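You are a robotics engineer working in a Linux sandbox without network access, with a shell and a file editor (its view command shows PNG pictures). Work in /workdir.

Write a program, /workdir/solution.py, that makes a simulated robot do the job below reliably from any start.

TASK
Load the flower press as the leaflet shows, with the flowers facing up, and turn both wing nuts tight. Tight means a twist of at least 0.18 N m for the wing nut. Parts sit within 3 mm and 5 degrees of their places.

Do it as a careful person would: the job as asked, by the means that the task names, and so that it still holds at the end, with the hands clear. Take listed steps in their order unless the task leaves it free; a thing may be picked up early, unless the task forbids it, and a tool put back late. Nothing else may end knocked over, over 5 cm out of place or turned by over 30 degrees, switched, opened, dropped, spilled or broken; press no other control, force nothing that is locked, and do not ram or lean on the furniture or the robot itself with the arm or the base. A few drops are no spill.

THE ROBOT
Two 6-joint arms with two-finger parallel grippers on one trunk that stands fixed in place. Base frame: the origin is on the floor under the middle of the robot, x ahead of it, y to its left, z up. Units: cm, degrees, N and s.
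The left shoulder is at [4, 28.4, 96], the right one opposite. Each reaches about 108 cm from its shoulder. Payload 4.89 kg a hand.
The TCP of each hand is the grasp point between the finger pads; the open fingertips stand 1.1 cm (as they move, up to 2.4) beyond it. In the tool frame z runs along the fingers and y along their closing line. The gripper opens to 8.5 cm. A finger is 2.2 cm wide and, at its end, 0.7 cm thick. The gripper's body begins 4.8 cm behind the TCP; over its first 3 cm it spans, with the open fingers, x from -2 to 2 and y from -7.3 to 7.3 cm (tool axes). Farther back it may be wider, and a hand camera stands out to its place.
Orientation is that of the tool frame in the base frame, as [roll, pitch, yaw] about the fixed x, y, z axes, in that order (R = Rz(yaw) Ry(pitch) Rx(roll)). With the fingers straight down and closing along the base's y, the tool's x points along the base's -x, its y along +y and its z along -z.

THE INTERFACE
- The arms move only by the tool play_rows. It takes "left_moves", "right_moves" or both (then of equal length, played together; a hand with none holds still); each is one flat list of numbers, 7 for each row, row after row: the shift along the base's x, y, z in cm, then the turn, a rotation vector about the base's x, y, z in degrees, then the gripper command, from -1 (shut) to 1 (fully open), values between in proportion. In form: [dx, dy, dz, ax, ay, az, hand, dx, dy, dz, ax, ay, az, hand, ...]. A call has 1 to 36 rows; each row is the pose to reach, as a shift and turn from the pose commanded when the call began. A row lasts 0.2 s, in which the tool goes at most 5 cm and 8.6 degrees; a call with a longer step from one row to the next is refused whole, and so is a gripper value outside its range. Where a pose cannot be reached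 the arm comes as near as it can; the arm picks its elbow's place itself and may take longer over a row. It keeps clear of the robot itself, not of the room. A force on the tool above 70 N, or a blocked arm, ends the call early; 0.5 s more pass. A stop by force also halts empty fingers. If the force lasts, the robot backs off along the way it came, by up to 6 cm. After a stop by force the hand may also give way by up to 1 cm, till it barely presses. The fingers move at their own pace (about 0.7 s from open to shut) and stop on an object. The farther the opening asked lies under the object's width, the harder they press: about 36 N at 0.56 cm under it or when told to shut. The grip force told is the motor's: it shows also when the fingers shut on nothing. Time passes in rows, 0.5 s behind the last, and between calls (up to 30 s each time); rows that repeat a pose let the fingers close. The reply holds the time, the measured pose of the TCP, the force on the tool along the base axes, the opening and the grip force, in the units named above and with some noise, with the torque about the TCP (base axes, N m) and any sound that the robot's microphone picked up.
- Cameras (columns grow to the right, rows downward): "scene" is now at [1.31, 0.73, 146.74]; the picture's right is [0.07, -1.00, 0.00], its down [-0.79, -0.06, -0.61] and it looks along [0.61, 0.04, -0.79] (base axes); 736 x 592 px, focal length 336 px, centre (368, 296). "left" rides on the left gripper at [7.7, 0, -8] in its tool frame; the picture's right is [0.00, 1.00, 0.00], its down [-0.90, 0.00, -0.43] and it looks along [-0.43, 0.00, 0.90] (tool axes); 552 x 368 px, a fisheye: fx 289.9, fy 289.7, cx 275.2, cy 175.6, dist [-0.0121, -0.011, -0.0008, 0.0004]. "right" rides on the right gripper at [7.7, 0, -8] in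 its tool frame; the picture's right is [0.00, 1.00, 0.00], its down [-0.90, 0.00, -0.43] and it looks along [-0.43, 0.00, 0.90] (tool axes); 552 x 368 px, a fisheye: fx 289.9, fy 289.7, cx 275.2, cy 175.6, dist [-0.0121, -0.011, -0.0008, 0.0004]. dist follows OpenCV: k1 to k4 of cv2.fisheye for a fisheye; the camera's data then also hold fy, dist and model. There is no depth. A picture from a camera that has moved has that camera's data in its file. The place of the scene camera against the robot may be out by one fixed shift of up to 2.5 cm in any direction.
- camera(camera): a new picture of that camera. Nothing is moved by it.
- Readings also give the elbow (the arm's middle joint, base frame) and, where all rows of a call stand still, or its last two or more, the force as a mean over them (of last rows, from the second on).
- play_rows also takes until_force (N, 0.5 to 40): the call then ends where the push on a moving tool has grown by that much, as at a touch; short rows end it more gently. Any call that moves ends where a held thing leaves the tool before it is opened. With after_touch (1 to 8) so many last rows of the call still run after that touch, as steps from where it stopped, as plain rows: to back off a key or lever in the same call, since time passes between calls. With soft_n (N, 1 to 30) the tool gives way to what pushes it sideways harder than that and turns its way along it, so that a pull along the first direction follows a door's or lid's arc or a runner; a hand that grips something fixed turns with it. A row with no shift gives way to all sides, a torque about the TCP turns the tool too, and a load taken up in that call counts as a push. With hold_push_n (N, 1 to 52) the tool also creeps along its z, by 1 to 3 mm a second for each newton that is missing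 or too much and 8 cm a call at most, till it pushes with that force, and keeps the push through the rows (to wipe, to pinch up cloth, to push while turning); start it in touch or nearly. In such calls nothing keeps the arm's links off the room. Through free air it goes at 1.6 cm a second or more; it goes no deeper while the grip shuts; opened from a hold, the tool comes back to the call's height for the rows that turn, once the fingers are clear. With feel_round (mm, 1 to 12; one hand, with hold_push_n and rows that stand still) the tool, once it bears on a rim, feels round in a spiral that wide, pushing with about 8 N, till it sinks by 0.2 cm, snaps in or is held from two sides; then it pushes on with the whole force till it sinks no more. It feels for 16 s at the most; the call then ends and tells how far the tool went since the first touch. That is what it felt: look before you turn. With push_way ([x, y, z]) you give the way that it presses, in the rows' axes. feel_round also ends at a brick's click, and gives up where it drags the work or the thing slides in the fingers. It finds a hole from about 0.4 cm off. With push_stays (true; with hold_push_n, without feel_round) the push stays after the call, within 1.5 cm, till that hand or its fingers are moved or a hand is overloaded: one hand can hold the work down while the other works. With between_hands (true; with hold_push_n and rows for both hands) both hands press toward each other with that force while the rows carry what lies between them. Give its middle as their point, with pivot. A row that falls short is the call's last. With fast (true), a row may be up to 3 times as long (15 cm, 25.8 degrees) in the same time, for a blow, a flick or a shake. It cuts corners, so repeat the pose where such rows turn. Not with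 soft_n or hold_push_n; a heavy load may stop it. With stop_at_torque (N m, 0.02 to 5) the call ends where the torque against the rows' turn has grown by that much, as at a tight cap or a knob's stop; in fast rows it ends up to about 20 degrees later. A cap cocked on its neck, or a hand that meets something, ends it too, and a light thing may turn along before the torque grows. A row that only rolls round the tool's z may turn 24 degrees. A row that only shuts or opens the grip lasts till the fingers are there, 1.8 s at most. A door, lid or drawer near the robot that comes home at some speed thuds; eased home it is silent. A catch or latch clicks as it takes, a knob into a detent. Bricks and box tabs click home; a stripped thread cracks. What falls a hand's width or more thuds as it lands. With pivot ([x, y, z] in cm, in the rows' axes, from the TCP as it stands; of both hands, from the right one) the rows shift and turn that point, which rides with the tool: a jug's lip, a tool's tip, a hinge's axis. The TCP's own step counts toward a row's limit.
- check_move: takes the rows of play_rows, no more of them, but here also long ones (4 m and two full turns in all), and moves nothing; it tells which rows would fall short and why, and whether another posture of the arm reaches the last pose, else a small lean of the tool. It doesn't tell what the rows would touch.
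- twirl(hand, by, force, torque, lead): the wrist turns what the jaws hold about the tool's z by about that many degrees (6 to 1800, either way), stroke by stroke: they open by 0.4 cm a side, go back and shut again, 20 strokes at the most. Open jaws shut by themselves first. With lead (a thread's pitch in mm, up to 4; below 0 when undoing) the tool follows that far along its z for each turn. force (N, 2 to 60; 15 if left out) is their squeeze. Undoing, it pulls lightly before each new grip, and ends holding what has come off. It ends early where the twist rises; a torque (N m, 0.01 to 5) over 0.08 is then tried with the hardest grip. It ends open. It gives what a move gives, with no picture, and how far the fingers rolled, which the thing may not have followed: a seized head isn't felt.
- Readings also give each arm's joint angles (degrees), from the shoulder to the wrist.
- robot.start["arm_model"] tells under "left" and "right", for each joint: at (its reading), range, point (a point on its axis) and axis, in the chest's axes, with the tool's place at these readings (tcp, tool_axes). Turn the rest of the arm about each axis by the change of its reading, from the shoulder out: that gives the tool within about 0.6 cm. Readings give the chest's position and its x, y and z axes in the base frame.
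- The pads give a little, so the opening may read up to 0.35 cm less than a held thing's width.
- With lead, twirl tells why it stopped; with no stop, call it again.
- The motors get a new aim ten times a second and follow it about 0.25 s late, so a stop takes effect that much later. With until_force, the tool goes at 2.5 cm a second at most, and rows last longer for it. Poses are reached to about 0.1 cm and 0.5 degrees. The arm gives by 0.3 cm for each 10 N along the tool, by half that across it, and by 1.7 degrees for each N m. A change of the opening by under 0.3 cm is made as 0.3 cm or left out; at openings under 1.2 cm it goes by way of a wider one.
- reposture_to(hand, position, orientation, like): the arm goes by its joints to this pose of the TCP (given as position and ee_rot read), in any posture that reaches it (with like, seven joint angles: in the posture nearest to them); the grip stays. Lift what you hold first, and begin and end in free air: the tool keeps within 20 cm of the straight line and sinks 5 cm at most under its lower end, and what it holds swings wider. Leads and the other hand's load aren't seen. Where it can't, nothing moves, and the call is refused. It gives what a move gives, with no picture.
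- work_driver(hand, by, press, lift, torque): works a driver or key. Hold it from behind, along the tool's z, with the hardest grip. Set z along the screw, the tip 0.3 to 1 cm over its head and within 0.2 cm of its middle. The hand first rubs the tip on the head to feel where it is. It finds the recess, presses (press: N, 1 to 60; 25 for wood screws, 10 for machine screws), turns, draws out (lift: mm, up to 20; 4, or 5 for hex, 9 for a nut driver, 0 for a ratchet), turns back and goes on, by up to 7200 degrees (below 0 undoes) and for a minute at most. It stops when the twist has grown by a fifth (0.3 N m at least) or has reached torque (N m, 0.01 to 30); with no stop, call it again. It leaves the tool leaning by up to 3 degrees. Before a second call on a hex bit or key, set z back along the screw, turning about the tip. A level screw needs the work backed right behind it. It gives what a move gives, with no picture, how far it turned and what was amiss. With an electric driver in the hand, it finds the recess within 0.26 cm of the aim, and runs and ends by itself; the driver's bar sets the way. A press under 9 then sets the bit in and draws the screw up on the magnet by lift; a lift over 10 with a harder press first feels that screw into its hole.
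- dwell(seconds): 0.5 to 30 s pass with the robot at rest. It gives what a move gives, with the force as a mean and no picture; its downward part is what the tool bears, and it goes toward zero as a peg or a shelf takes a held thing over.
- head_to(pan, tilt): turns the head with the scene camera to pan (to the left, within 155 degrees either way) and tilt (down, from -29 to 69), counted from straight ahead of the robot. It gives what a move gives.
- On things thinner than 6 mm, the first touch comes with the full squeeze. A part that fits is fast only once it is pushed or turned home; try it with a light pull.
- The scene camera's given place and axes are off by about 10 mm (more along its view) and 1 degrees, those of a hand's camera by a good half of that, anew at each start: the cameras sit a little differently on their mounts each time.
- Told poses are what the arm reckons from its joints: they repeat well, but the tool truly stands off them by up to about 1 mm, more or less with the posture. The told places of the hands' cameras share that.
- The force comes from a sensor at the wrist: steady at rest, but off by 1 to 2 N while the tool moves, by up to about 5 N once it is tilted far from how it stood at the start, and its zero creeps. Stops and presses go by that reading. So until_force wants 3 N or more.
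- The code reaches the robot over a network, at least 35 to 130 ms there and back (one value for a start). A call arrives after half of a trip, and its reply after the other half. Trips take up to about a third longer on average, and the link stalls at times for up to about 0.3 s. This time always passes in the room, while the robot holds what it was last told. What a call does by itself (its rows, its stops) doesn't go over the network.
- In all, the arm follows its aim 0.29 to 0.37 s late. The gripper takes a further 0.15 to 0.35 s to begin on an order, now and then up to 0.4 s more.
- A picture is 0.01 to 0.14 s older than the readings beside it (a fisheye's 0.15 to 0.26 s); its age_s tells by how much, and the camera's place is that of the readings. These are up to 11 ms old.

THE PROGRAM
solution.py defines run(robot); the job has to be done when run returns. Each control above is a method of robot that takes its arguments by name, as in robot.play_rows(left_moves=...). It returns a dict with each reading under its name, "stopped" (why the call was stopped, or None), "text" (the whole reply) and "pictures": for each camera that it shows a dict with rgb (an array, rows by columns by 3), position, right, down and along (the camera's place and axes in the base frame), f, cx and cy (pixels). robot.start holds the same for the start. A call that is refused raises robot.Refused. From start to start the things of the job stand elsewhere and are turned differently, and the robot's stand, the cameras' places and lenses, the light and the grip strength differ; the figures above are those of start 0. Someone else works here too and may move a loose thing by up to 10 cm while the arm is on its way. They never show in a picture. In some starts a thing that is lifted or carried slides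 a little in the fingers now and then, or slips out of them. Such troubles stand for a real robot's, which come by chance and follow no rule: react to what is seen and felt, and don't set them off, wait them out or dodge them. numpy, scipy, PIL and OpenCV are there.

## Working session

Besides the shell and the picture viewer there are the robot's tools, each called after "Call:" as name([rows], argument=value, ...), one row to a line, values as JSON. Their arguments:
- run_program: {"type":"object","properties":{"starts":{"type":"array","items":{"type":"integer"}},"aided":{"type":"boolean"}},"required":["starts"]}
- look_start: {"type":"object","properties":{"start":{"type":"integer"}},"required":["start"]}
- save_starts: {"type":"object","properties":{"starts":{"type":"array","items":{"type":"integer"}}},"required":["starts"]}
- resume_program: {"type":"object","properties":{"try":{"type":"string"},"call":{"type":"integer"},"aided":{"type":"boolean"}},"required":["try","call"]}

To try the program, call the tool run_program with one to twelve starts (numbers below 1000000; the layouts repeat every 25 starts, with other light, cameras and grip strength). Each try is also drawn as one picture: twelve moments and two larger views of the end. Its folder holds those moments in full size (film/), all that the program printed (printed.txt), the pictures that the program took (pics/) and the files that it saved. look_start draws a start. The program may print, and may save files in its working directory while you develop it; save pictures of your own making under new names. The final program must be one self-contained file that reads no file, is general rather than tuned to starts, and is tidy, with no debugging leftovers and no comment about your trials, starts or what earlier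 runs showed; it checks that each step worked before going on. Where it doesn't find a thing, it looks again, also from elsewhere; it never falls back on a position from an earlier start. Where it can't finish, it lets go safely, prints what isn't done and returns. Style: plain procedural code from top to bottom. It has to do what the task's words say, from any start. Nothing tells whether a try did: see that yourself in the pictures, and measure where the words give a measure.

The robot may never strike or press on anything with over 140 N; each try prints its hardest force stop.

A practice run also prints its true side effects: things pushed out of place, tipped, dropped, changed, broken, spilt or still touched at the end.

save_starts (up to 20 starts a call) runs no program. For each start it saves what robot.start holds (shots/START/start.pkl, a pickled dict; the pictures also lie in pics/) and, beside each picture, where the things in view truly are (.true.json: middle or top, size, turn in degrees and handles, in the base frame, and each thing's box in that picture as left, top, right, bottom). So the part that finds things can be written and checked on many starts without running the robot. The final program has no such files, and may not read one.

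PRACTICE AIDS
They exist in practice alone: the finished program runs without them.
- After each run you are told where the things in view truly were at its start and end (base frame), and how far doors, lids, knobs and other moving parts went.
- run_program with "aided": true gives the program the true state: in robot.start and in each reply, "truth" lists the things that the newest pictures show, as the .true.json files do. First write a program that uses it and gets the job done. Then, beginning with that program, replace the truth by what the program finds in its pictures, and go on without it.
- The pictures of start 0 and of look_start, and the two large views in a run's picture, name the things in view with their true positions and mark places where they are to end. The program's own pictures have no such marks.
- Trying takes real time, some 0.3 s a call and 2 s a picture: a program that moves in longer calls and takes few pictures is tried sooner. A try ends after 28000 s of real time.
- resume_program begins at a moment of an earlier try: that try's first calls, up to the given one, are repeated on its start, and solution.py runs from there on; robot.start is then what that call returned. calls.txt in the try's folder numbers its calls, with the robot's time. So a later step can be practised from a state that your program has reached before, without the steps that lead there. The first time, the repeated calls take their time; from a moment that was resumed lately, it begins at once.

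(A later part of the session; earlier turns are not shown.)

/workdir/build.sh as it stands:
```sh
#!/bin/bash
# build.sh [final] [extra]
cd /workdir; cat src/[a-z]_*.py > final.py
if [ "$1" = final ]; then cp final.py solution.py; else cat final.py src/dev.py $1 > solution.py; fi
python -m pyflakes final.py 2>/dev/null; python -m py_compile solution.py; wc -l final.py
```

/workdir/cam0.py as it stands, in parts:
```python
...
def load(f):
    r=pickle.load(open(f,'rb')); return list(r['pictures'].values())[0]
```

```bash
cd /workdir; cat src/a_head.py src/b_arms.py
```

```text
"""Loads the flower press as its leaflet shows and turns both wing nuts tight.

Lengths are in cm, angles in degrees. A pose is a 4 x 4 matrix in the base frame.
A part's frame stands in the middle of its underside, with x along its length.
"""
from itertools import product
from types import SimpleNamespace

import cv2
import numpy as np
from numpy.linalg import inv, norm
from scipy.optimize import least_squares, minimize
from scipy.spatial.transform import Rotation

HANDS = ("left", "right")
X, Y, Z = np.eye(3)

# The kit. The leaflet's order of layers, from the base up.
ORDER = ("pink", "plain", "blue", "plain", "yellow", "plain", "plate")
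BASE = np.array([19.8, 8.0, 1.8])
BLOTTER = np.array([19.0, 5.4, 0.4])
PLATE = np.array([19.0, 5.4, 1.2])
BOLT_X, BOLT_TOP, HOLE_RADIUS = 8.0, 6.3, 0.37
RAIL_HEIGHT = 1.0
WASHER_RADIUS, WASHER_BORE, WASHER_THICK = 1.1, 0.32, 0.2
HUB_RADIUS, HUB_FLATS, HUB_HEIGHT, PITCH = 0.75, 1.39, 0.9, 0.1
WING = np.array([(0.7, 0.25), (1.6, 0.75), (1.8, 1.4), (1.45, 1.87), (1.05, 1.8), (0.6, 0.9)])
WING_THICK = 0.28
BOARD = np.array([76.0, 34.0])

# How each part differs from the board's wood in log brightness, red/green and green/blue.
TINTS = {"plain": (0.47, -0.15, -0.25), "pink": (0.29, 0.07, -0.33), "blue": (0.30, -0.35, -0.50),
         "yellow": (0.30, -0.05, 0.40), "plate": (-0.50, 0.17, 0.01)}

# The hand, in the tool frame.
CAMERA = np.array([7.7, 0.0, -8.0])
HAND_BALLS = np.array([(0, 4.6, -6.3, 2.4), (0, -4.6, -6.3, 2.4), (0, 0, -9.5, 4.0), (0, 0, -15, 4.5),
                       (0, 0, -24, 6.5), (7.9, 0, -9.0, 2.6), (5.0, 0, -11.0, 2.0)])
FULL_OPEN = 8.5

# What the program knows as it goes.
W = SimpleNamespace()


class Trouble(Exception):
    """A step did not work out."""


# ---------------------------------------------------------------- geometry

def shift(vector):
    pose = np.eye(4)
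    pose[:3, 3] = vector
    return pose


def twist(vector):
    """The turn given by a rotation vector."""
    pose = np.eye(4)
    pose[:3, :3] = cv2.Rodrigues(np.radians(np.asarray(vector, float)))[0]
    return pose


def nudge(six):
    return shift(six[:3]) @ twist(six[3:6])


def turn_of(pose):
    return Rotation.from_matrix(pose[:3, :3]).as_rotvec(degrees=True)


def place(pose):
    return pose[:3, 3]


def axes(pose):
    return shift(-place(pose)) @ pose


def carried(pose, points):
    return np.asarray(points, float) @ pose[:3, :3].T + place(pose)


def yaw_of(pose):
    return np.degrees(np.arctan2(pose[1, 0], pose[0, 0]))


def tilt_of(pose):
    """The angle between a pose's z axis and the vertical."""
    return np.degrees(np.arccos(min(1.0, abs(pose[2, 2]))))


def level(position, yaw=0.0):
    return shift(position) @ twist(Z * yaw)


def down(yaw, tilt=0.0, lean=0.0):
    """Fingers down, camera looking toward yaw; tilt points them forward, lean to the side."""
    return twist(Z * yaw) @ twist(-Y * tilt) @ twist(X * lean) @ twist(Y * 180)


def sind(angle):
    return np.sin(np.radians(angle))


def cosd(angle):
    return np.cos(np.radians(angle))


def ring(count):
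    angles = np.arange(count) * 360 / count
    return np.stack([cosd(angles), sind(angles), 0 * angles], -1)


def size_of(kind):
    return PLATE if kind == "plate" else BLOTTER


def box(pose, size):
    """A box standing on a pose, as its middle pose and half sizes."""
    return pose @ shift(Z * size[2] / 2), np.asarray(size, float) / 2


def gaps(points, boxes):
    """Each point's distance to the nearest box."""
    local = [np.abs((points - place(pose)) @ pose[:3, :3]) - half for pose, half in boxes]
    return norm(np.maximum(local, 0), axis=-1).min(0)


def screened(eye, sights, boxes):
    """Whether each sight line, from the eye to eye + sight, runs through a box."""
    hit = np.zeros(sights.shape[:-1], bool)
    for pose, half in boxes:
        start, step = (eye - place(pose)) @ pose[:3, :3], sights @ pose[:3, :3] + 1e-9
        one, other = (-half - start) / step, (half - start) / step
        enter, leave = np.minimum(one, other).max(-1), np.maximum(one, other).min(-1)
        hit |= (enter < leave) & (enter < 1) & (leave > 0)
    return hit


# ---------------------------------------------------------------- the arms

def learn_arm(hand):
    model = W.robot.start["arm_model"][hand]
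    points, across = np.array(model["point"]), np.array(model["axis"][1])
    to_tool, tool_z = np.array(model["tcp"]) - points[5], np.array(model["tool_axes"])[:, 2]
    return SimpleNamespace(
        side=1 if hand == "left" else -1,
        root=np.array(W.robot.start["chest position"]) + points[0],
        upper=norm(np.cross(points[3] - points[1], across)),
        fore=norm(np.cross(points[4] - points[3], across)),
        aside=abs((points[5] - points[0]) @ across),
        link=norm(np.cross(to_tool, tool_z)), hand=to_tool @ tool_z,
        limits=np.array(model["range"])[[0, 1, 3, 4, 5, 6]])


def other(hand):
    return HANDS[1 - HANDS.index(hand)]


def posture(hand, pose):
    """The six joint angles for a pose and the place of the forearm's end, or None."""
    arm, along = W.arm[hand], pose[:3, 2]
    wrist = place(pose) - arm.hand * along - arm.root
    radius = norm(wrist[:2])
    if radius < arm.aside + 1:
        return None
    swing = np.arctan2(wrist[1], wrist[0]) + arm.side * np.arcsin(arm.aside / radius)
    out = np.array([np.cos(swing), np.sin(swing), 0])
    across = np.array([-out[1], out[0], 0])
    link = ((along @ out) * Z - along[2] * out) / (np.hypot(along @ out, along[2]) + 1e-9)
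    end = wrist - arm.link * link
    far, high = end @ out, end[2]
    bend = (far ** 2 + high ** 2 - arm.upper ** 2 - arm.fore ** 2) / (2 * arm.upper * arm.fore)
    if abs(bend) > 1:
        return None
    elbow = np.arccos(bend)
    shoulder = np.arctan2(far, high) - np.arctan2(arm.fore * np.sin(elbow), arm.upper + arm.fore * bend)
    angles = [-arm.side * swing, shoulder, elbow, shoulder + elbow + np.arctan2(link[2], link @ out),
              np.arccos(-arm.side * across @ along),
              np.arctan2(-arm.side * link @ pose[:3, 1], -link @ pose[:3, 0])]
    return np.degrees(angles), arm.root + end


def tip(width):
    """How far the fingertips stand beyond the TCP at an opening."""
    return 1.1 + 0.935 * (np.sqrt(5.715 ** 2 - (width / 2 - 0.49) ** 2) - 4.30)


def fingertips(width):
    return np.array(list(product((-1.1, 1.1), (-width / 2 - 0.7, width / 2 + 0.7), [tip(width)])))


def strain(hand, pose, slack=0.5):
    """Zero for an easy pose, more near the arm's limits, infinite where it can't or mustn't go."""
    found = posture(hand, pose)
    if found is None:
        return np.inf
    angles, forearm_end = found
    limits = W.arm[hand].limits
    spare = np.minimum(angles - limits[:, 0], limits[:, 1] - angles)
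    balls = np.vstack([carried(pose, HAND_BALLS[:, :3]), forearm_end])
    room = (gaps(balls, W.obstacles) - np.append(HAND_BALLS[:, 3], 7.0)).min()
    apart = norm((balls - W.arm[other(hand)].root)[:, :2], axis=1).min()
    if spare.min() < 3 or spare[2] < 7 or angles[1] < -20 or room < slack or apart < 38:
        return np.inf
    return (max(0, 28 - spare[2]) / 10 + max(0, 12 - spare[5]) / 10 + max(0, abs(angles[0]) - 55) / 15
            + max(0, 2.5 - room) + max(0, 50 - apart) / 6)


def strain_at(hand, pose, rise=7.0):
    """The strain of working at a pose and of coming down to it."""
    return strain(hand, pose) + strain(hand, shift(Z * rise) @ pose)


def swing_and_yaw(pose):
    axis = np.cross(-Z, pose[:3, 2])
    swing = axis / (norm(axis) + 1e-12) * np.degrees(np.arctan2(norm(axis), -pose[2, 2]))
    return swing, yaw_of(twist(-swing) @ pose @ twist(Y * 180))


def line(start, goal, step=4.0, long_way=False):
    """The rows of a straight move, turning the short or the long way round."""
    (swing0, yaw0), (swing1, yaw1) = swing_and_yaw(start), swing_and_yaw(goal)
    spin = (yaw1 - yaw0 + 180) % 360 - 180
    spin -= np.copysign(360, spin) * long_way
    path = place(goal) - place(start)
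    count = int(max(norm(path) / step, (abs(spin) + norm(swing1 - swing0)) / 8)) + 1
    return [shift(place(start) + f * path) @ twist(swing0 + f * (swing1 - swing0)) @ down(yaw0 + f * spin)
            for f in np.arange(1, count + 1) / count]


def passable(hand, rows, parts):
    """Whether the arm can follow the rows and keep the given points of the hand clear."""
    for row in rows:
        if np.isinf(strain(hand, row, 0.2)) or gaps(carried(row, parts), W.obstacles).min() < 1.0:
            return False
    wrists = [posture(hand, row)[0][5] for row in rows]
    return np.abs(np.diff(wrists)).max(initial=0) < 90


def route(hand, goal, width):
    """Rows that go up, across and down to a pose, as low as is safe."""
    start = W.aim[hand]
    parts = np.vstack([fingertips(width), W.load[hand]])
    for height in W.top + np.array([0, 9, 12, 16, 22, 30, 38]):
        one, two = (shift(Z * max(0, height - end[2, 3])) @ end for end in (start, goal))
        for long_way in (False, True):
            across = line(one, two, long_way=long_way)
            if passable(hand, [one] + across, parts):
                return line(start, one) + across + line(two, goal)
    raise Trouble(f"the {hand} arm has no way there")


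def measured(hand):
    pose = shift(W.reply[hand + "_position"])
    pose[:3, :3] = Rotation.from_euler("xyz", W.reply[hand + "_ee_rot"], degrees=True).as_matrix()
    return pose


def opening(hand):
    return W.reply[hand + "_gripper_width"]


def play(hand, rows, width=None, rest=2, **options):
    """Leads the hand through the rows. True where a touch or twist that was asked for ended it."""
    if width is not None:
        W.width[hand] = width
    grip = np.clip(2 * W.width[hand] / FULL_OPEN - 1, -1, 1)
    rows = rows + rows[-1:] * rest
    while rows:
        start, numbers, count = W.aim[hand], [], 0
        for row in rows[:36]:
            spin = turn_of(row @ inv(start))
            if norm(spin) > 160:
                break
            numbers += [*(place(row) - place(start)), *spin, grip]
            count += 1
        W.reply = W.robot.play_rows(**{hand + "_moves": [float(n) for n in numbers]}, **options)
        W.aim[hand], rows = rows[count - 1], rows[count:]
        stopped, short = W.reply["stopped"], "out of reach" in W.reply["text"]
        if stopped or short:
            W.aim[hand] = measured(hand)
            if stopped and "asked" in stopped:
                return True
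            raise Trouble(stopped or f"the {hand} arm fell short")
    return False


def move(hand, goal, width=None, step=4.0, **options):
    return play(hand, line(W.aim[hand], goal, step), width, **options)


def lift(hand, height, **options):
    return move(hand, shift(Z * height) @ W.aim[hand], **options)


def set_opening(hand, width):
    play(hand, [W.aim[hand]], width, rest=3)


def settle(hand, goal):
    """Moves to a pose in free air and takes out what the arm is off by."""
    move(hand, goal)
    for _ in range(3):
        now = measured(hand)
        miss, spin = place(goal) - place(now), turn_of(goal @ inv(now))
        if np.abs(miss).max() < 0.06 and abs(spin[2]) < 0.25 and norm(spin) < 0.8:
            break
        gain = 1.0 if norm(miss) > 0.2 else 0.7
        W.aim[hand] = shift(place(goal) - gain * miss) @ twist(-gain * spin) @ axes(goal)
        move(hand, goal)


def park(hand):
    home = shift(W.arm[hand].root + (32, 22 * W.arm[hand].side, 20)) @ down(40 * W.arm[hand].side)
    if norm(place(W.aim[hand]) - place(home)) > 1:
        play(hand, route(hand, home, W.width[hand]))


def travel(hand, goal, width=None):
    """Takes the hand to a pose in free air, with the other arm out of the way."""
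    park(other(hand))
    if norm(place(measured(hand)) - place(W.aim[hand])) > 0.25:
        W.aim[hand] = measured(hand)
    play(hand, route(hand, goal, W.width[hand] if width is None else width), width)


def survey_obstacles():
    """The table, the leaflet and basket behind the board, the racks, the loose layers and the press."""
    slope = W.board @ shift((0, 19.3, -1)) @ twist(-X * 28.5)
    W.obstacles = [box(W.board @ shift(-Z * 20), (300, 300, 20)),
                   box(slope @ shift(Y * 20), (110, 40, 32)),
                   box(W.board @ shift(Y * 49), (110, 40, 38)),
                   box(W.base, BASE), box(W.base, (*BLOTTER[:2], BOLT_TOP))]
    W.obstacles += [box(rack @ shift(-Z * RAIL_HEIGHT), (*BLOTTER[:2], RAIL_HEIGHT)) for rack in W.racks]
    W.obstacles += [box(card.pose, size_of(card.kind)) for card in W.cards]
```

```bash
cd /workdir; cat src/c_vision.py src/d_survey.py
```

```text
# ---------------------------------------------------------------- pictures

def project(view, points):
    local = (np.asarray(points, float) - place(view.pose)) @ view.pose[:3, :3]
    radius = np.hypot(local[..., 0], local[..., 1]) + 1e-12
    angle = np.arctan2(radius, local[..., 2])
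    bent = angle * np.polyval(view.lens, angle * angle)
    return view.centre + view.focal * local[..., :2] * (bent / radius)[..., None]


def sight_lines(view, pixels):
    flat = (pixels - view.centre) / view.focal
    angle = bent = norm(flat, axis=-1, keepdims=True) + 1e-12
    for _ in range(6):
        angle = bent / np.polyval(view.lens, angle * angle)
    return np.concatenate([flat * np.sin(angle) / bent, np.cos(angle)], -1) @ view.pose[:3, :3].T


def pick_pixels(image, pixels):
    spots = pixels.astype(np.float32).reshape(-1, pixels.shape[-2], 2)
    values = cv2.remap(image, spots[..., 0], spots[..., 1], cv2.INTER_LINEAR, borderValue=(np.nan,) * 3)
    return values.reshape(*pixels.shape[:-1], *image.shape[2:])


def sample(view, points):
    return pick_pixels(view.tint, project(view, points))


def top_view(view, centre, radius, pitch):
    """The picture laid out on a level square around a point, and the points of that square."""
    steps = np.arange(-int(radius / pitch), int(radius / pitch) + 1) * pitch
    points = centre + steps[None, :, None] * X + steps[:, None, None] * Y
    return sample(view, points), points


def hand_boxes(tool, width):
    """What hides the view: palm, fingers and their links."""
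    boxes = [(tool @ shift(-Z * 9.4), np.array([3.0, 7.0, 3.0]))]
    for side in (-1, 1):
        boxes += [(tool @ shift((0, side * (width / 2 + 0.65), tip(width) - 2.2)), np.array([1.25, 0.75, 2.3])),
                  (tool @ shift((0, side * (width / 2 + 1.6), tip(width) - 5.4)), np.array([1.9, 1.7, 2.3])),
                  (tool @ shift((0, side * (width / 4 + 3.0), tip(width) - 7.0)), np.array([1.9, 2.8, 1.7]))]
    return boxes


def make_view(picture, hand):
    """A hand's picture as log brightness, red/green and green/blue, blank where the hand hides it."""
    told = shift(picture["position"])
    frame = np.array([picture["right"], picture["down"], picture["along"]]).T
    told[:3, :3] = Rotation.from_matrix(frame).as_matrix()
    red, green, blue = np.log(picture["rgb"].astype(np.float32) + 6).transpose(2, 0, 1)
    view = SimpleNamespace(
        told=told, pose=told @ nudge(W.mount[hand]), tool=measured(hand), covers=[],
        focal=np.array([picture["f"], picture["fy"]]), centre=np.array([picture["cx"], picture["cy"]]),
        lens=[*picture["dist"][::-1], 1.0], tint=np.dstack([(red + green + blue) / 3, red - green, green - blue]))
    pixels = np.dstack(np.meshgrid(np.arange(red.shape[1]), np.arange(red.shape[0])))[::2, ::2]
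    hidden = screened(place(view.pose), 30 * sight_lines(view, pixels), hand_boxes(view.tool, opening(hand)))
    view.tint[cv2.resize(hidden.astype(np.uint8), red.shape[::-1]) > 0] = np.nan
    return view


def look(hand):
    return make_view(W.robot.camera(camera=hand)["pictures"][hand], hand)


def vantage(hand, target, height, yaws, ahead=12.0, tilts=(0, -12, 12, -24, 24, 34)):
    """The easiest pose that has the camera that high over a target, which lies that far ahead of the fingers' line."""
    best = np.inf, None
    for tilt, lean, (rank, yaw) in product(tilts, (0, -12, 12), enumerate(yaws)):
        cost = abs(tilt - tilts[0]) / 8 + abs(lean) / 6 + rank / 20
        if cost >= best[0]:
            continue
        pose = down(yaw, tilt, lean)
        sight = carried(pose, (-sind(ahead), 0, cosd(ahead)))
        pose = shift(target + sight * height / sight[2] - carried(pose, CAMERA)) @ pose
        parts = carried(pose, np.vstack([fingertips(0.0), fingertips(FULL_OPEN), W.load[hand]]))
        if gaps(parts, W.obstacles).min() > 1.2:
            best = min(best, (cost + strain(hand, pose), pose), key=lambda option: option[0])
    return best


def yaws_from(hand):
    """All headings, the nearest to the hand's present one first."""
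    return swing_and_yaw(W.aim[hand])[1] + np.array([0, 30, -30, 60, -60, 90, -90, 120, -120, 150, -150, 180])


def look_at(hand, target, height, yaws=None, width=None, **how):
    cost, pose = vantage(hand, target, height, yaws_from(hand) if yaws is None else yaws, **how)
    if np.isinf(cost):
        raise Trouble(f"the {hand} camera can't get there")
    travel(hand, pose, width)
    return look(hand)


# ---------------------------------------------------------------- outlines

def box_outline(size, eye):
    """Points on a box's silhouette from an eye in its frame, with their outward and running directions."""
    rows = []
    for axis, sign in product((0, 1), (-1, 1)):
        outward, running = sign * np.eye(3)[axis], np.eye(3)[1 - axis]
        height = 0.0 if eye @ outward > size[axis] / 2 else size[2]
        half = size[1 - axis] / 2 - 0.2
        for along in np.linspace(-half, half, 36):
            rows.append([outward * size[axis] / 2 + running * along + Z * height, outward, running])
    return np.array(rows)


def circle_outline(centre, radius, count, sign=1):
    return np.stack([centre + radius * ring(count), sign * ring(count), np.cross(Z, ring(count))], 1)


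def base_outline(eye):
    return box_outline(BASE, eye)


def card_outline(kind):
    size = size_of(kind)
    holes = [circle_outline(X * x + Z * size[2], HOLE_RADIUS, 18, -1) for x in (-BOLT_X, BOLT_X)]
    return lambda eye: np.vstack([box_outline(size, eye), *holes])


def washer_outline(eye):
    rim = circle_outline(Z * WASHER_THICK, WASHER_RADIUS, 40)
    rim[:, 0, 2] *= rim[:, 1] @ eye < WASHER_RADIUS
    return np.vstack([rim, circle_outline(Z * WASHER_THICK, WASHER_BORE, 12, -1)])


def crossings(view, pose, outline, reach):
    """Where the picture's edges cross an outline: points, edge pixels, normals and edge sizes."""
    model = outline(carried(inv(pose), place(view.pose)))
    points = carried(pose, model[:, 0])
    pixels = project(view, points)
    running = project(view, carried(pose, model[:, 0] + 0.01 * model[:, 2])) - pixels
    outward = project(view, carried(pose, model[:, 0] + 0.01 * model[:, 1])) - pixels
    running /= norm(running, axis=1, keepdims=True)
    normals = running[:, ::-1] * (1, -1)
    normals *= np.sign((normals * outward).sum(1, keepdims=True))
    span = max(2.0, reach * view.focal[0] / norm(place(pose) - place(view.pose)))
    offsets = np.arange(-int(2 * span) - 3, int(2 * span) + 4) / 2
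    across = pixels[:, None] + offsets[:, None] * normals[:, None]
    profile = np.mean([pick_pixels(view.tint, across + k * running[:, None]) for k in (-1, 0, 1)], 0)
    steps = norm((profile[:, 4:] - profile[:, :-4]) * (1.0, 1.5, 1.2), axis=-1)
    offsets = offsets[2:-2]
    seen = ~np.isnan(steps).any(1) & ~screened(place(view.pose), points - place(view.pose), view.covers)
    steps = steps[seen]
    peak = (steps * np.exp(-0.5 * (offsets / span) ** 2))[:, 1:-1].argmax(1) + 1
    before, size, after = (steps[np.arange(len(steps)), peak + k] for k in (-1, 0, 1))
    found = offsets[peak] + 0.5 * np.clip((after - before) / (2 * np.maximum(2 * size - before - after, 1e-4)), -2, 2)
    return model[seen, 0], pixels[seen] + found[:, None] * normals[seen], normals[seen], size


def misses(view, pose, edges):
    points, pixels, normals, _ = edges
    return ((project(view, carried(pose, points)) - pixels) * normals).sum(1)


def descend(residuals, free, freedom, sizes, scale):
    """Robust least squares, with each unknown held to about its freedom."""
    weights = np.clip(sizes / 0.15, 0, 1)
    for _ in range(4):
        miss = residuals(free)
        slopes = np.array([residuals(free + 1e-3 * unit) - miss for unit in np.eye(len(free))]).T / 1e-3
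        trust = weights / (1 + (miss / scale) ** 2)
        free = free - np.linalg.solve(slopes.T @ (trust[:, None] * slopes) + np.diag(freedom ** -2.0),
                                      slopes.T @ (trust * miss) + free / freedom ** 2)
    return free


def fit(views, pose, outline, freedom, reaches=(0.6, 0.35, 0.2, 0.12), needed=40):
    """The pose, near the given one, whose outline lies on the pictures' edges, and the share of it that does."""
    def residuals(trial):
        return trial[6] + np.concatenate([misses(view, pose @ nudge(trial), edge) for view, edge in zip(views, edges)])

    free = np.zeros(7)
    for reach in reaches:
        edges = [crossings(view, pose @ nudge(free), outline, reach) for view in views]
        sizes = np.concatenate([edge[3] for edge in edges])
        if len(sizes) < needed:
            return pose, 0.0
        free = descend(residuals, free, np.append(freedom, 0.3), sizes, max(0.5, 4 * reach))
    return pose @ nudge(free), np.mean((np.abs(residuals(free)) < 1.0) & (sizes > 0.05))


def find_oblongs(view, centre, radius, size, least=2.6):
    """Poses of level oblongs of a size whose tops lie at the centre's height, best first."""
    pitch = 0.25
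    image, points = top_view(view, centre, radius + size[0] / 2 + 1, pitch)
    middle = (len(image) - 1) / 2
    half_length, half_width = (int(round(side / 2 / pitch)) for side in size[:2])
    near = norm(points - centre, axis=-1) < radius
    found = []
    for yaw in range(0, 180, 3):
        spin = cv2.getRotationMatrix2D((middle, middle), yaw, 1)
        turned = cv2.warpAffine(image, spin, image.shape[:2], borderValue=(np.nan,) * 3)
        sides = []
        for axis, half, window in ((0, half_width, (2 * half_length - 3, 1)), (1, half_length, (1, 2 * half_width - 3))):
            step = np.roll(turned, 2, axis) - np.roll(turned, -2, axis)
            known = cv2.blur(np.isfinite(step[..., 0]).astype(np.float32), window)[..., None]
            step = cv2.blur(np.nan_to_num(step).clip(-0.8, 0.8), window) / np.maximum(known, 0.6)
            sides += [np.roll(step, -half, axis), -np.roll(step, half, axis)]
        heading = sum(sides) * np.float32((0.3, 1.5, 1.5))
        heading /= np.sqrt(np.einsum("ijk,ijk->ij", heading, heading))[..., None] + 1e-6
        votes = [np.tanh(np.einsum("ijk,ijk->ij", side, heading) / 0.2) for side in sides]
        score = (sum(votes) - np.abs(votes[0] - votes[1])) * near
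        for row, column in np.argwhere((score > least) & (score == cv2.dilate(score, np.ones((9, 9), np.uint8)))):
            position = carried(level(centre, yaw), points[row, column] - centre) - Z * size[2]
            found.append((score[row, column], level(position, yaw)))
    best = []
    for _, pose in sorted(found, key=lambda option: -option[0]):
        if all(norm(place(pose) - place(kept)) > 3.0 for kept in best):
            best.append(pose)
    return best


def kind_of(view, pose, size):
    """The kind of layer whose colour, against the wood around, an oblong has."""
    eye = carried(inv(pose), place(view.pose))
    outline = box_outline(size, eye)
    inner = (outline[:, 0] - 0.35 * outline[:, 1]) * (1, 1, 0) + Z * size[2]
    inside, outside = (sample(view, carried(pose, points)) for points in (inner, outline[:, 0] + 0.6 * outline[:, 1]))
    known = np.isfinite(inside + outside).all(1)
    if known.sum() < 40:
        return None
    stress = np.array([0.3, 1.5, 1.0])
    tint = (np.median(inside[known], 0) - np.median(outside[known], 0)) * stress
    likeness = {kind: tint @ (usual * stress) / norm(tint) / norm(usual * stress) for kind, usual in TINTS.items()}
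    kind = max(likeness, key=likeness.get)
    return kind if likeness[kind] > 0.85 and norm(tint) > 0.1 else None


# ---------------------------------------------------------------- finding the kit

def cards_in(view, centre, radius):
    """The layers that a picture shows around a point, at about that point's height."""
    cards = []
    for pose in find_oblongs(view, centre, radius, BLOTTER):
        kind = kind_of(view, pose, BLOTTER)
        if kind:
            pose, share = fit([view], pose, card_outline(kind), (2, 2, 0.8, 2, 2, 5), needed=100)
            if share > 0.88 and kind_of(view, pose, size_of(kind)) == kind:
                sight = place(pose) - place(view.pose)
                cards.append(SimpleNamespace(kind=kind, pose=pose, merit=-sight[2] / norm(sight) ** 2))
    return cards


def base_in(view, centre, radius):
    """The pose of the press's base, if a picture shows it around a point."""
    for pose in find_oblongs(view, centre * (1, 1, 0) + Z * (W.top + BASE[2]), radius, BASE, least=2.2):
        pose, share = fit_base(view, pose, 0.8)
        if share > 0.9 and (W.stack or kind_of(view, pose, BASE) == "plate"):
            return pose
    return None


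def stack_height():
    return BASE[2] + sum(size_of(kind)[2] for kind in W.stack)


def fit_base(view, pose, height_freedom=0.1):
    """Fits the base's outline, as far as the layers on it leave it in sight."""
    covers = view.covers
    for reaches in ((0.6, 0.35), (0.2, 0.12)):
        stack = [box(pose, (BLOTTER[0] + 0.3, BLOTTER[1] + 0.4, stack_height()))] if W.stack else []
        view.covers = covers + stack
        pose, share = fit([view], pose, base_outline, (2, 2, height_freedom, 0.02, 0.02, 5), reaches, needed=24)
    view.covers = covers
    return level(place(pose), yaw_of(pose)), share


def note_kit(view, centre, radius=45):
    for card in cards_in(view, centre * (1, 1, 0) + Z * (W.top + RAIL_HEIGHT + BLOTTER[2]), radius):
        same = [known for known in W.cards if norm(place(known.pose) - place(card.pose)) < 4]
        if all(card.merit > known.merit for known in same):
            W.cards = [known for known in W.cards if all(known is not one for one in same)] + [card]
    base = base_in(view, centre, radius)
    W.base = W.base if base is None else base


def facing(pose):
    """The same oblong's pose with its y axis pointing away from the robot."""
    return pose if pose[:2, 1] @ place(pose)[:2] > 0 else pose @ twist(Z * 180)


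def find_kit():
    """Looks from high up, from more and more places, till the base and all layers are seen."""
    scene = W.robot.start["pictures"]["scene"]
    eye, along = np.array(scene["position"]), np.array(scene["along"])
    centre = eye + along * (W.top - eye[2]) / min(along[2], -0.5)
    first = [make_view(W.robot.start["pictures"][hand], hand) for hand in HANDS]
    for W.top in W.top + np.array([0, -4, 4, -8, 8, 0]):
        for view in first:
            note_kit(view, centre)
        if W.cards:
            break
    for count, (side, ahead) in enumerate([(20, 0), (0, 12), (0, -12), (32, -10), (32, 10), (10, 20)]):
        for hand in HANDS:
            yaw = yaw_of(facing(W.cards[0].pose)) if W.cards else -90 - 30 * count
            target = carried(level(centre, yaw), (-side * W.arm[hand].side, ahead, 0))
            try:
                note_kit(look_at(hand, target, 40, yaw + 90 + np.array([0, 30, -30]), FULL_OPEN), centre)
            except Trouble:
                continue
        if W.base is not None and sorted(card.kind for card in W.cards) == sorted(ORDER):
            return
    raise Trouble("not all parts of the press are in sight")


def lay_out_board():
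    """The layers' racks fill the board's corners: that gives the board's place."""
    heading = np.degrees(np.angle(sum(np.exp(2j * np.radians(yaw_of(card.pose))) for card in W.cards))) / 2
    spots = carried(twist(-Z * heading), [place(card.pose) for card in W.cards])
    middle = carried(twist(Z * heading), (spots.min(0) + spots.max(0)) / 2)
    W.board = facing(level((*middle[:2], W.top), heading))
    for card in W.cards:
        card.pose = card.pose @ twist(Z * 180 * (card.pose[:3, 0] @ W.board[:3, 0] < 0))
        card.pose = level((*place(card.pose)[:2], W.top + RAIL_HEIGHT), yaw_of(card.pose))
    W.base = level((*place(W.base)[:2], W.top), yaw_of(W.base))
    W.racks = [card.pose for card in W.cards]
    survey_obstacles()


def calibrate(hand):
    """Finds how a camera sits on its hand from views of the same layers in many poses; gives the board's height."""
    def poses_round(card):
        outward = place(card.pose) - W.arm[hand].root
        heading = np.degrees(np.arctan2(outward[1], outward[0]))
        poses = []
        for yaw, tilt, height in ((140, -22, 17), (90, 14, 20), (45, -24, 24), (0, 18, 17), (0, -20, 15),
                                  (-45, 0, 22), (-90, -24, 16), (-140, 12, 22)):
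            cost, pose = vantage(hand, place(card.pose), height, heading + yaw + np.array([0, 20, -20]), 18, (tilt, 0))
            poses += [pose] * bool(cost < 4)
        return poses

    def residuals(trial):
        for view, _, _ in seen:
            view.pose = view.told @ nudge(trial[1:7])
        return trial[0] + np.concatenate([misses(view, W.cards[index].pose @ nudge(trial[7 + 6 * used.index(index):]),
                                                 edges) for view, index, edges in seen])

    def comfort(card):
        return (abs(norm((place(card.pose) - W.arm[hand].root)[:2]) - 55)
                + 1.5 * abs(carried(inv(W.board), place(card.pose))[1] + 3) + 30 * (card.kind == "plate"))

    seen = []
    for centre in sorted(W.cards, key=comfort)[:3]:
        for pose in poses_round(centre):
            travel(hand, pose, FULL_OPEN)
            view = look(hand)
            for index, card in enumerate(W.cards):
                if norm(place(card.pose) - place(centre.pose)) < 12:
                    outline = card_outline(card.kind)
                    pose, share = fit([view], card.pose, outline, (2, 2, 1, 2, 2, 3), (1.2, 0.7, 0.35, 0.2), needed=90)
                    if share > 0.85:
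                        seen.append((view, index, crossings(view, pose, outline, 0.12)))
        if len({id(view) for view, _, _ in seen}) >= 6:
            break
    else:
        raise Trouble(f"the {hand} camera could not be calibrated")
    used = sorted({index for _, index, _ in seen})
    freedom = np.array([0.3, 0.5, 0.5, 0.5, 0.6, 0.6, 0.6] + [2, 2, 2, 0.1, 0.1, 3] * len(used))
    free, sizes = np.zeros(len(freedom)), np.concatenate([edges[3] for _, _, edges in seen])
    for scale in (8.0, 2.0, 0.7):
        free = descend(residuals, free, freedom, sizes, scale)
    W.mount[hand] = free[1:7]
    return min(W.cards[index].pose[2, 3] + free[9 + 6 * rank] for rank, index in enumerate(used)) - RAIL_HEIGHT
```

```bash
cd /workdir; cat src/e_layers.py src/z_run.py src/dev.py
```

```text
# ---------------------------------------------------------------- gripping

def holding(hand, width, tolerance=0.3):
    return abs(opening(hand) - width) < tolerance and W.reply[hand + "_gripper_force"] > 4


def take(hand, grasp, open_to, width, approach=Z):
    """Comes in on a thing along a direction, grips it and checks that it is there."""
    travel(hand, shift(approach * 3) @ grasp, open_to)
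    settle(hand, shift(approach * 2) @ grasp)
    if move(hand, grasp, step=0.3, until_force=4):
        if norm(place(measured(hand)) - place(grasp)) > 0.7:
            raise Trouble("the fingers met something on the way in")
        move(hand, shift(approach * (0.1 + tip(width) - tip(open_to))) @ W.aim[hand])
    set_opening(hand, max(0.0, width - 0.8))
    if not holding(hand, width):
        raise Trouble("the fingers did not get hold of it")


def let_go(hand, width, retreat=Z * 3):
    set_opening(hand, width)
    W.load[hand] = np.zeros((0, 3))
    move(hand, shift(retreat) @ W.aim[hand])


def measure_base(hand, view):
    """Updates the base's pose from a picture; if it has been moved, finds it and says so."""
    pose, share = fit_base(view, W.base)
    moved = share < 0.85 or norm(place(pose) - place(W.base)) > 0.5
    for height in (22, 26, 32, 38)[:4 * (share < 0.85)]:
        view = look_at(hand, place(W.base), height, swing_and_yaw(W.aim[hand])[1] + 3 * height + np.arange(0, 360, 45))
        view.covers = load_cover(hand, view)
        pose = base_in(view, place(W.base), height - 8)
        if pose is not None:
            break
    if pose is None:
        raise Trouble("the press is not in sight")
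    pose = pose @ twist(Z * 180 * (pose[:3, 0] @ W.base[:3, 0] < 0))
    W.base = level((*place(pose)[:2], W.top), yaw_of(pose))
    survey_obstacles()
    return moved


def load_cover(hand, view):
    """The box round what the hand holds."""
    if not len(W.load[hand]):
        return []
    low, high = W.load[hand].min(0), W.load[hand].max(0)
    return [(view.tool @ shift((low + high) / 2), (high - low) / 2 + 0.15)]


def sight_base(hand):
    """Measures the base from close above, across its length so that a held layer leaves its ends in sight."""
    for _ in range(3):
        yaws = sorted(yaw_of(W.base) + np.array([90, -90]), key=lambda yaw: -cosd(yaw - swing_and_yaw(W.aim[hand])[1]))
        for height in (17, 20, 24):
            if np.isfinite(vantage(hand, place(W.base) + Z * BASE[2], height, yaws, 8)[0]):
                break
        view = look_at(hand, place(W.base) + Z * BASE[2], height, yaws, ahead=8)
        view.covers = load_cover(hand, view)
        if not measure_base(hand, view):
            view.covers = []
            return view
    raise Trouble("the press does not stay in its place")


# ---------------------------------------------------------------- the layers

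def card_grip(card, yaw, tilt=0.0, lean=0.0, offset=0.0):
    """The tool's pose in a layer's frame for a grip across its width."""
    sag = 1.1 * abs(sind(tilt)) + 3.4 * abs(sind(lean))
    depth = min(0.75 - size_of(card.kind)[2], card.pose[2, 3] - W.top - 0.12 - sag)
    depth = max(depth, min(0.0, card.pose[2, 3] - W.top - 0.12 - sag))
    return level(-Z * depth, yaw) @ shift(X * (offset - 1.0)) @ down(0, tilt, lean) @ shift(-Z * tip(BLOTTER[1]))


def seat(way, height):
    return W.base @ level(Z * height, way)


def plan_direct(card):
    """Ways to carry a layer straight onto the bolts: cost, hand, grip and the way round."""
    plans = [(np.inf, None, None, None)]
    for hand, yaw, tilt in product(HANDS, (0, 180), (0, -8, 8, -16, 16)):
        grip = card_grip(card, yaw, tilt)
        cost = abs(tilt) / 6 + strain_at(hand, card.pose @ grip) + 0.3 * (hand != W.worker)
        if np.isfinite(cost) and (tilt == 0 or card.pose[2, 3] - W.top > 0.6):
            plans += [(cost + strain_at(hand, seat(way, stack_height()) @ grip, 9) + (way != W.way), hand, grip, way)
                      for way in (0, 180)]
    return min(plans, key=lambda plan: plan[0])


def plan_staging(card):
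    """Ways to bring a far layer to an empty rack first: cost, hand, grip and that rack."""
    racks = [rack for rack in W.racks if all(norm(place(rack) - place(one.pose)) > 7.5 for one in W.cards)]
    racks = [(plan_direct(SimpleNamespace(kind=card.kind, pose=rack))[0], rack) for rack in racks]
    plans = [(np.inf, None, None, None)]
    for hand, yaw, tilt, lean, offset in product(HANDS, (0, 180), (0, -10, 10, -20, 20, -27), (0, -5, 5), (0, -3, -5, 4, 7)):
        grip = card_grip(card, yaw, tilt, lean, offset)
        cost = 4 + abs(tilt) / 12 + abs(lean) / 3 + abs(offset) / 4 + strain_at(hand, card.pose @ grip, 4)
        if cost < min(plan[0] for plan in plans):
            plans += [(cost + onward + strain_at(hand, rack @ twist(Z * way) @ grip) + way / 180, hand, grip,
                       rack @ twist(Z * way)) for (onward, rack), way in product(racks, (0, 180))]
    return min(plans, key=lambda plan: plan[0])


def sight_card(hand, card, grasp):
    """Measures a layer from close above; True if it lies where it was thought to."""
    before = card.pose
    yaws = swing_and_yaw(grasp)[1] + np.array([0, 30, -30, 180, 90, -90])
    view = look_at(hand, place(card.pose), 19, yaws, FULL_OPEN, ahead=22)
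    pose, share = fit([view], card.pose, card_outline(card.kind), (2, 2, 0.5, 0.5, 2, 5), (1.0, 0.6, 0.3, 0.15))
    if share > 0.85 and kind_of(view, pose, size_of(card.kind)) == card.kind:
        card.pose = pose if tilt_of(pose) > 2.5 else level(place(pose), yaw_of(pose))
    else:
        search_card(card)
    survey_obstacles()
    return norm(place(card.pose) - place(before)) < 1.2


def search_card(card):
    """Looks for a layer that is not where it was, first nearby and then all over the board."""
    others = [place(one.pose) for one in W.cards if one is not card]
    for target in [place(card.pose)] * 2 + list(carried(W.board, list(product((0, -24, 24), (-6, 6), [0])))):
        hand = min(HANDS, key=lambda hand: vantage(hand, target, 30, yaws_from(hand) + 60)[0])
        view = look_at(hand, target, 30, yaws_from(hand) + 60, FULL_OPEN)
        for height in (0.4, 1.5, 2.7, 4.0):
            for found in cards_in(view, target * (1, 1, 0) + Z * (W.top + height), 22):
                stacked = W.stack[-1:] == [card.kind] and norm((place(found.pose) - place(W.base))[:2]) < 1
                if found.kind == card.kind and not stacked and all(norm(place(found.pose) - at) > 3 for at in others):
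                    card.pose = found.pose
                    return
    raise Trouble(f"the {card.kind} layer is not in sight")


def corners(size):
    return np.array(list(product(np.linspace(-0.5, 0.5, 7), (-0.5, 0.5), (0, 1)))) * size


def card_in_hand(view, kind, held):
    """Where a held layer sits in the tool frame; it may have slid or swung between the pads."""
    best = -1.0, held
    for pitch, slide in ((0, 0), (5, 0), (-5, 0), (0, 0.5), (0, -0.5), (11, 0), (-11, 0), (18, 0), (-18, 0)):
        grip_point = carried(inv(held), Z * tip(BLOTTER[1]))
        guess = held @ shift(grip_point + X * slide) @ twist(Y * pitch) @ shift(-grip_point)
        pose, share = fit([view], view.tool @ guess, card_outline(kind), (0.5, 0.2, 0.3, 0.1, 4, 1), (0.4, 0.25, 0.12))
        best = max(best, (share, inv(view.tool) @ pose), key=lambda option: option[0])
        if share > 0.85:
            break
    if best[0] < 0.6:
        raise Trouble("the held layer can't be made out")
    return best[1]


def lower_onto(hand, held, goal, floor):
    """Lowers a held thing to its goal, or till the fingertips are just over the floor beside it."""
    pose = goal @ inv(held)
    lowest = carried(pose, fingertips(opening(hand)))[:, 2].min()
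    if move(hand, shift(Z * max(0.05, floor + 0.15 - lowest)) @ pose, step=0.3, until_force=8):
        lift(hand, 0.1)


def thread_card(hand, card, held, way):
    """Puts a held layer's holes over the bolts and lets it down onto the stack."""
    for aside in ((0, 0), (0, 0), (0.13, 0), (-0.13, 0), (0, 0.13), (0, -0.13)):
        held = card_in_hand(sight_base(hand), card.kind, held)
        W.load[hand] = carried(held, corners(size_of(card.kind)))
        over = W.base @ shift((*aside, 0)) @ inv(W.base) @ seat(way, BOLT_TOP + 0.5) @ inv(held)
        travel(hand, shift(Z * 1.5) @ over)
        settle(hand, over)
        if not lift(hand, -1.5, step=0.1, until_force=10):
            after = card_in_hand(look(hand), card.kind, held)
            if abs(turn_of(inv(held) @ after)[1]) < 2.5:
                lower_onto(hand, held, W.aim[hand] @ held @ shift(Z * (stack_height() - BOLT_TOP + 1)),
                           W.top + stack_height())
                let_go(hand, 6.8, Z * 6)
                return
        move(hand, shift(Z * 3) @ over, step=1.0)
    raise Trouble("the layer's holes miss the bolts")


def confirm_card(hand, card, way):
    """Checks from above that the layer lies flat on the stack."""
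    card.pose = seat(way, stack_height())
    view = look_at(hand, place(card.pose), 19, None, FULL_OPEN, ahead=22)
    pose, share = fit([view], card.pose, card_outline(card.kind), (1, 1, 0.5, 0.5, 2, 3))
    W.stack.append(card.kind)
    try:
        measure_base(hand, view)
    finally:
        W.stack.pop()
    off = inv(seat(way, stack_height())) @ pose
    if share < 0.6 or norm(place(off)[:2]) > 0.3 or abs(off[2, 3]) > 0.35 or tilt_of(off) > 2.5:
        raise Trouble("the layer does not lie on the stack")


def load_layer(kind):
    """One go at bringing a layer of a kind onto the stack; False if it only got nearer."""
    cards = [card for card in W.cards if card.kind == kind]
    plans = [(*plan_direct(card), card, True) for card in cards]
    if min(plan[0] for plan in plans) > 4:
        plans += [(*plan_staging(card), card, False) for card in cards]
    cost, hand, grip, goal, card, direct = min(plans, key=lambda plan: plan[0])
    if np.isinf(cost):
        raise Trouble(f"the {kind} layer is out of reach")
    W.worker = hand
    if not sight_card(hand, card, card.pose @ grip):
        return False
    take(hand, card.pose @ grip, 7.2, BLOTTER[1])
    held = inv(W.aim[hand]) @ card.pose
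    W.load[hand] = carried(held, corners(size_of(kind)))
    W.cards = [one for one in W.cards if one is not card]
    survey_obstacles()
    try:
        lift(hand, 3)
        if direct:
            thread_card(hand, card, held, goal)
            confirm_card(hand, card, goal)
            W.stack.append(kind)
            W.way = goal
            return True
        travel(hand, shift(Z * 2) @ goal @ inv(held))
        lower_onto(hand, held, goal, W.top)
        let_go(hand, 7.2)
        card.pose = goal
    except Trouble:
        card.pose = level(place(measured(hand) @ held) * (1, 1, 0) + Z * W.top, yaw_of(measured(hand) @ held))
        W.cards.append(card)
        raise
    W.cards.append(card)
    survey_obstacles()
    return False


# ---------------------------------------------------------------- the job

def begin(robot):
    W.robot, W.reply = robot, robot.start
    W.arm = {hand: learn_arm(hand) for hand in HANDS}
    W.aim = {hand: measured(hand) for hand in HANDS}
    W.width = {hand: FULL_OPEN for hand in HANDS}
    W.load = {hand: np.zeros((0, 3)) for hand in HANDS}
    W.mount = {hand: np.zeros(6) for hand in HANDS}
    W.top, W.base, W.cards, W.stack, W.way, W.worker = 75.0, None, [], [], 0, "right"
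    W.obstacles = [box(np.eye(4), (400, 400, W.top + 26))]


def persist(step, *arguments, goes=6):
    """Repeats a step till it says that it is done."""
    reason = "it got no further"
    for _ in range(goes):
        try:
            if step(*arguments):
                return
        except Trouble as trouble:
            reason = str(trouble)
            print("Trying again:", reason)
            raise
    raise Trouble(reason)


def run(robot):
    begin(robot)
    find_kit()
    lay_out_board()
    W.top = np.mean([calibrate(hand) for hand in HANDS])
    lay_out_board()
    for kind in ORDER:
        persist(load_layer, kind)
    for hand in HANDS:
        park(hand)


# ==== DEV HARNESS ====
import pickle, functools, time, copy
D = SimpleNamespace(n=0, truth={}, ctx=[], calls=0)
def _r(a, n=2): return np.round(np.asarray(a, float), n).tolist()
def _pose(p): return f"{_r(place(p))} y{yaw_of(p):.2f} t{tilt_of(p):.1f}"
def log(*a): print(f"[{D.calls} p{D.n}]", *a)
def state(): return {k: v for k, v in vars(W).items() if k not in ('robot', 'reply')}
class Spy:
    def __init__(s, robot): s.r = robot; s.start = robot.start; s.Refused = robot.Refused
    def __getattr__(s, name):
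        def call(**kw):
            r = getattr(s.r, name)(**kw); D.calls += 1
            if 'truth' in r: D.truth = r['truth']
            if r.get('stopped') and 'asked' not in r['stopped']: log('STOP', r['stopped'][:160])
            for l in r.get('text', '').split('\n'):
                if 'out of reach' in l or 'sound' in l or 'heard' in l: log('NOTE', l[:200])
            if name == 'camera':
                D.n += 1
                pickle.dump(dict(pic=r['pictures'][kw['camera']], hand=kw['camera'], reply={k: v for k, v in W.reply.items() if k not in ('pictures', 'truth')},
                                 truth=r.get('truth'), ctx=list(D.ctx), W=pickle.dumps(state())), open(f'p{D.n:03d}.pkl', 'wb'))
            return r
        return call
def near(name, p):
    c = [t for t in D.truth if name in t['name']]
    if not c: return 'no truth'
    t = min(c, key=lambda t: norm(np.array(t['centre']) - p)); return f"T{t['centre']} y{t['yaw']} t{t['tilt']}"
def wrap(name, show=None):
    f = globals().get(name)
    if f is None: return
    @functools.wraps(f)
    def g(*a, **k):
        D.ctx.append(name)
        try: r = f(*a, **k)
        finally: D.ctx.pop()
        if show:
            m = show(r, *a, **k)
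            if m: log(name, m)
        return r
    globals()[name] = g
wrap('find_kit', lambda r: f"{[(c.kind, _r(place(c.pose), 1)) for c in W.cards]} base {_pose(W.base)}")
wrap('calibrate', lambda r, h: f"{h} top {r:.2f} mount {_r(W.mount[h])}")
wrap('sight_card', lambda r, h, c, g: f"{h} {c.kind} {r} {_pose(c.pose)} {near('plate' if c.kind == 'plate' else c.kind, place(c.pose))}")
wrap('search_card', lambda r, c: f"{c.kind} {_pose(c.pose)}")
wrap('fit_base', lambda r, v, p, *a: None if a else f"{_pose(r[0])} q{r[1]:.2f} {near('press base', place(p))}")
wrap('card_in_hand', lambda r, v, k, h: f"{_r(place(r))} d{_r(place(inv(h) @ r))} {_r(turn_of(inv(h) @ r), 1)} world {_pose(v.tool @ r)} {near('plate' if k == 'plate' else k, place(v.tool))}")
wrap('take', lambda r, h, *a, **k: f"{h} w{opening(h)} f{W.reply[h + '_gripper_force']} tilt {tilt_of(W.aim[h]):.0f} q{_r(W.reply[h + '_joint angles'], 0)}")
for _n in ('sight_base', 'thread_card', 'confirm_card', 'measure_base'): wrap(_n)
wrap('load_layer', lambda r, k: f"{k} -> {r}")
_run = run
def run(robot):
    t0 = time.time()
    try: _run(Spy(robot))
    finally: log('real time', round(time.time() - t0), 'cpu', round(time.process_time()))
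```

```bash
cd /workdir; ./build.sh; python - <<'E'
import json
t=json.load(open('shots/18/pics/000_scene.true.json'))
print(type(t)); 
for x in (t if isinstance(t,list) else t['things']): print(x)
E
```

```text
978 final.py
<class 'dict'>
{'name': 'press base', 'centre': [49.0, -38.0, 78.2], 'size': [19.8, 8.0, 6.3], 'yaw': -90.0, 'tilt': 0, 'foot_top_z': [75.0, 81.3], 'box': [326, 234, 411, 291]}
{'name': 'pink flower blotter', 'centre': [39.9, -11.5, 76.2], 'size': [19.0, 5.4, 0.4], 'yaw': -90.0, 'tilt': 0, 'foot_top_z': [76.0, 76.4], 'box': [238, 310, 332, 372]}
{'name': 'plain blotter', 'centre': [48.3, -11.5, 76.2], 'size': [19.0, 5.4, 0.4], 'yaw': -90.0, 'tilt': 0, 'foot_top_z': [76.0, 76.4], 'box': [224, 284, 314, 340]}
{'name': 'blue flower blotter', 'centre': [48.3, -64.5, 76.2], 'size': [19.0, 5.4, 0.4], 'yaw': -90.0, 'tilt': 0, 'foot_top_z': [76.0, 76.4], 'box': [419, 209, 465, 243]}
{'name': 'plain blotter', 'centre': [31.5, -11.5, 76.2], 'size': [19.0, 5.4, 0.4], 'yaw': -90.0, 'tilt': 0, 'foot_top_z': [76.0, 76.4], 'box': [254, 338, 352, 407]}
{'name': 'yellow flower blotter', 'centre': [56.7, -11.5, 76.3], 'size': [19.0, 5.4, 0.4], 'yaw': -90.0, 'tilt': 0, 'foot_top_z': [76.1, 76.5], 'box': [212, 261, 297, 311]}
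{'name': 'plain blotter', 'centre': [56.7, -64.5, 76.3], 'size': [19.0, 5.4, 0.4], 'yaw': -90.0, 'tilt': 0, 'foot_top_z': [76.1, 76.5], 'box': [401, 189, 466, 224]}
{'name': 'press plate', 'centre': [39.9, -64.5, 76.6], 'size': [19.0, 5.4, 1.2], 'yaw': -90.0, 'tilt': 0, 'foot_top_z': [76.0, 77.2], 'box': [439, 240, 456, 262]}
{'name': 'washer', 'centre': [32.0, -60.5, 75.9], 'size': [2.2, 2.2, 0.2], 'yaw': -90.0, 'tilt': 0, 'foot_top_z': [75.8, 76.0]}
{'name': 'washer', 'centre': [32.0, -68.5, 75.9], 'size': [2.2, 2.2, 0.2], 'yaw': -90.0, 'tilt': 0, 'foot_top_z': [75.8, 76.0]}
{'name': 'wing nut', 'centre': [35.8, -39.1, 75.7], 'size': [3.6, 1.5, 1.9], 'yaw': -2.0, 'tilt': 90, 'foot_top_z': [75.0, 76.5], 'box': [398, 291, 410, 303]}
{'name': 'wing nut', 'centre': [40.5, -33.6, 75.8], 'size': [3.6, 1.5, 1.9], 'yaw': 28.0, 'tilt': 90, 'foot_top_z': [75.0, 76.5], 'box': [366, 288, 380, 299]}
{'name': 'flower press leaflet', 'centre': [73.5, -46.0, 87.4], 'size': [42.0, 19.3, 26.5], 'yaw': -90.0, 'tilt': 0, 'foot_top_z': [74.2, 100.7], 'box': [248, 78, 425, 248]}
{'name': 'cling film box', 'centre': [85.4, -0.5, 93.2], 'size': [5.0, 5.0, 38.5], 'yaw': -180.0, 'tilt': 22, 'foot_top_z': [74.5, 112.0], 'box': [99, 112, 149, 170]}
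{'name': 'stencil wallet', 'centre': [85.0, -14.5, 90.7], 'size': [0.6, 4.4, 37.0], 'yaw': -180.0, 'tilt': 29, 'foot_top_z': [74.5, 107.0], 'box': [189, 110, 213, 147]}
{'name': 'baking paper roll', 'centre': [86.5, -5.5, 88.8], 'size': [3.1, 3.1, 30.0], 'yaw': -180.0, 'tilt': 24, 'foot_top_z': [74.5, 103.1]}
```

Call:
run_program(starts=[18], aided=true)

```text
start 18: the program crashed; ended at 37 s after 11 calls; force stops 0; side effects: none; picture: runs/024_start18/film.png
truly, at the start (base frame, cm): press base middle [49.0, -38.0, 78.2], turned -90.0 degrees; pink flower blotter middle [39.9, -11.5, 76.2], turned -90.0 degrees; plain blotter middle [48.3, -11.5, 76.2], turned -90.0 degrees; blue flower blotter middle [48.3, -64.5, 76.2], turned -90.0 degrees; plain blotter middle [31.5, -11.5, 76.2], turned -90.0 degrees; yellow flower blotter middle [56.7, -11.5, 76.3], turned -90.0 degrees; plain blotter middle [56.7, -64.5, 76.3], turned -90.0 degrees; press plate middle [39.9, -64.5, 76.6], turned -90.0 degrees; washer middle [32.0, -60.5, 75.9], turned -90.0 degrees; washer middle [32.0, -68.5, 75.9], turned -90.0 degrees; wing nut middle [35.8, -39.1, 75.7], turned -2.0 degrees; wing nut middle [40.5, -33.6, 75.8], turned 28.0 degrees; flower press leaflet middle [73.5, -46.0, 87.4], turned -90.0 degrees; cling film box middle [85.4, -0.5, 93.2], turned -180.0 degrees; stencil wallet middle [85.0, -14.5, 90.7], turned -180.0 degrees; baking paper roll middle [86.5, -5.5, 88.8], turned -180.0 degrees
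truly, at the end (base frame, cm): press base middle [49.0, -38.0, 78.2], turned -90.0 degrees; pink flower blotter middle [39.9, -11.5, 76.2], turned -90.0 degrees; plain blotter middle [48.3, -11.5, 76.2], turned -90.0 degrees; blue flower blotter middle [48.3, -64.5, 76.2], turned -90.0 degrees; plain blotter middle [31.5, -11.5, 76.2], turned -90.0 degrees; yellow flower blotter middle [56.7, -11.5, 76.3], turned -90.0 degrees; plain blotter middle [56.7, -64.5, 76.3], turned -90.0 degrees; press plate middle [39.9, -64.5, 76.6], turned -90.0 degrees; washer middle [32.0, -60.5, 75.9], turned -90.0 degrees; washer middle [32.0, -68.5, 75.9], turned -90.0 degrees; wing nut middle [35.8, -39.1, 75.7], turned -2.0 degrees; wing nut middle [40.5, -33.6, 75.8], turned 28.0 degrees; stencil wallet middle [85.0, -14.5, 90.7], turned -180.0 degrees; cling film box middle [85.4, -0.5, 93.2], turned -180.0 degrees; baking paper roll middle [86.5, -5.5, 88.8], turned -180.0 degrees; flower press leaflet middle [73.5, -46.0, 87.4], turned -90.0 degrees
[11 p5] real time 62 cpu 24
Traceback (most recent call last):
  File "solution.py", line 1032, in run
    try: _run(Spy(robot))
         ~~~~^^^^^^^^^^^^
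  File "solution.py", line 971, in run
    find_kit()
    ~~~~~~~~^^
  File "solution.py", line 1013, in g
    try: r = f(*a, **k)
             ~^^^^^^^^^
  File "solution.py", line 645, in find_kit
    raise Trouble("not all parts of the press are in sight")
<run_path>.Trouble: not all parts of the press are in sight
```

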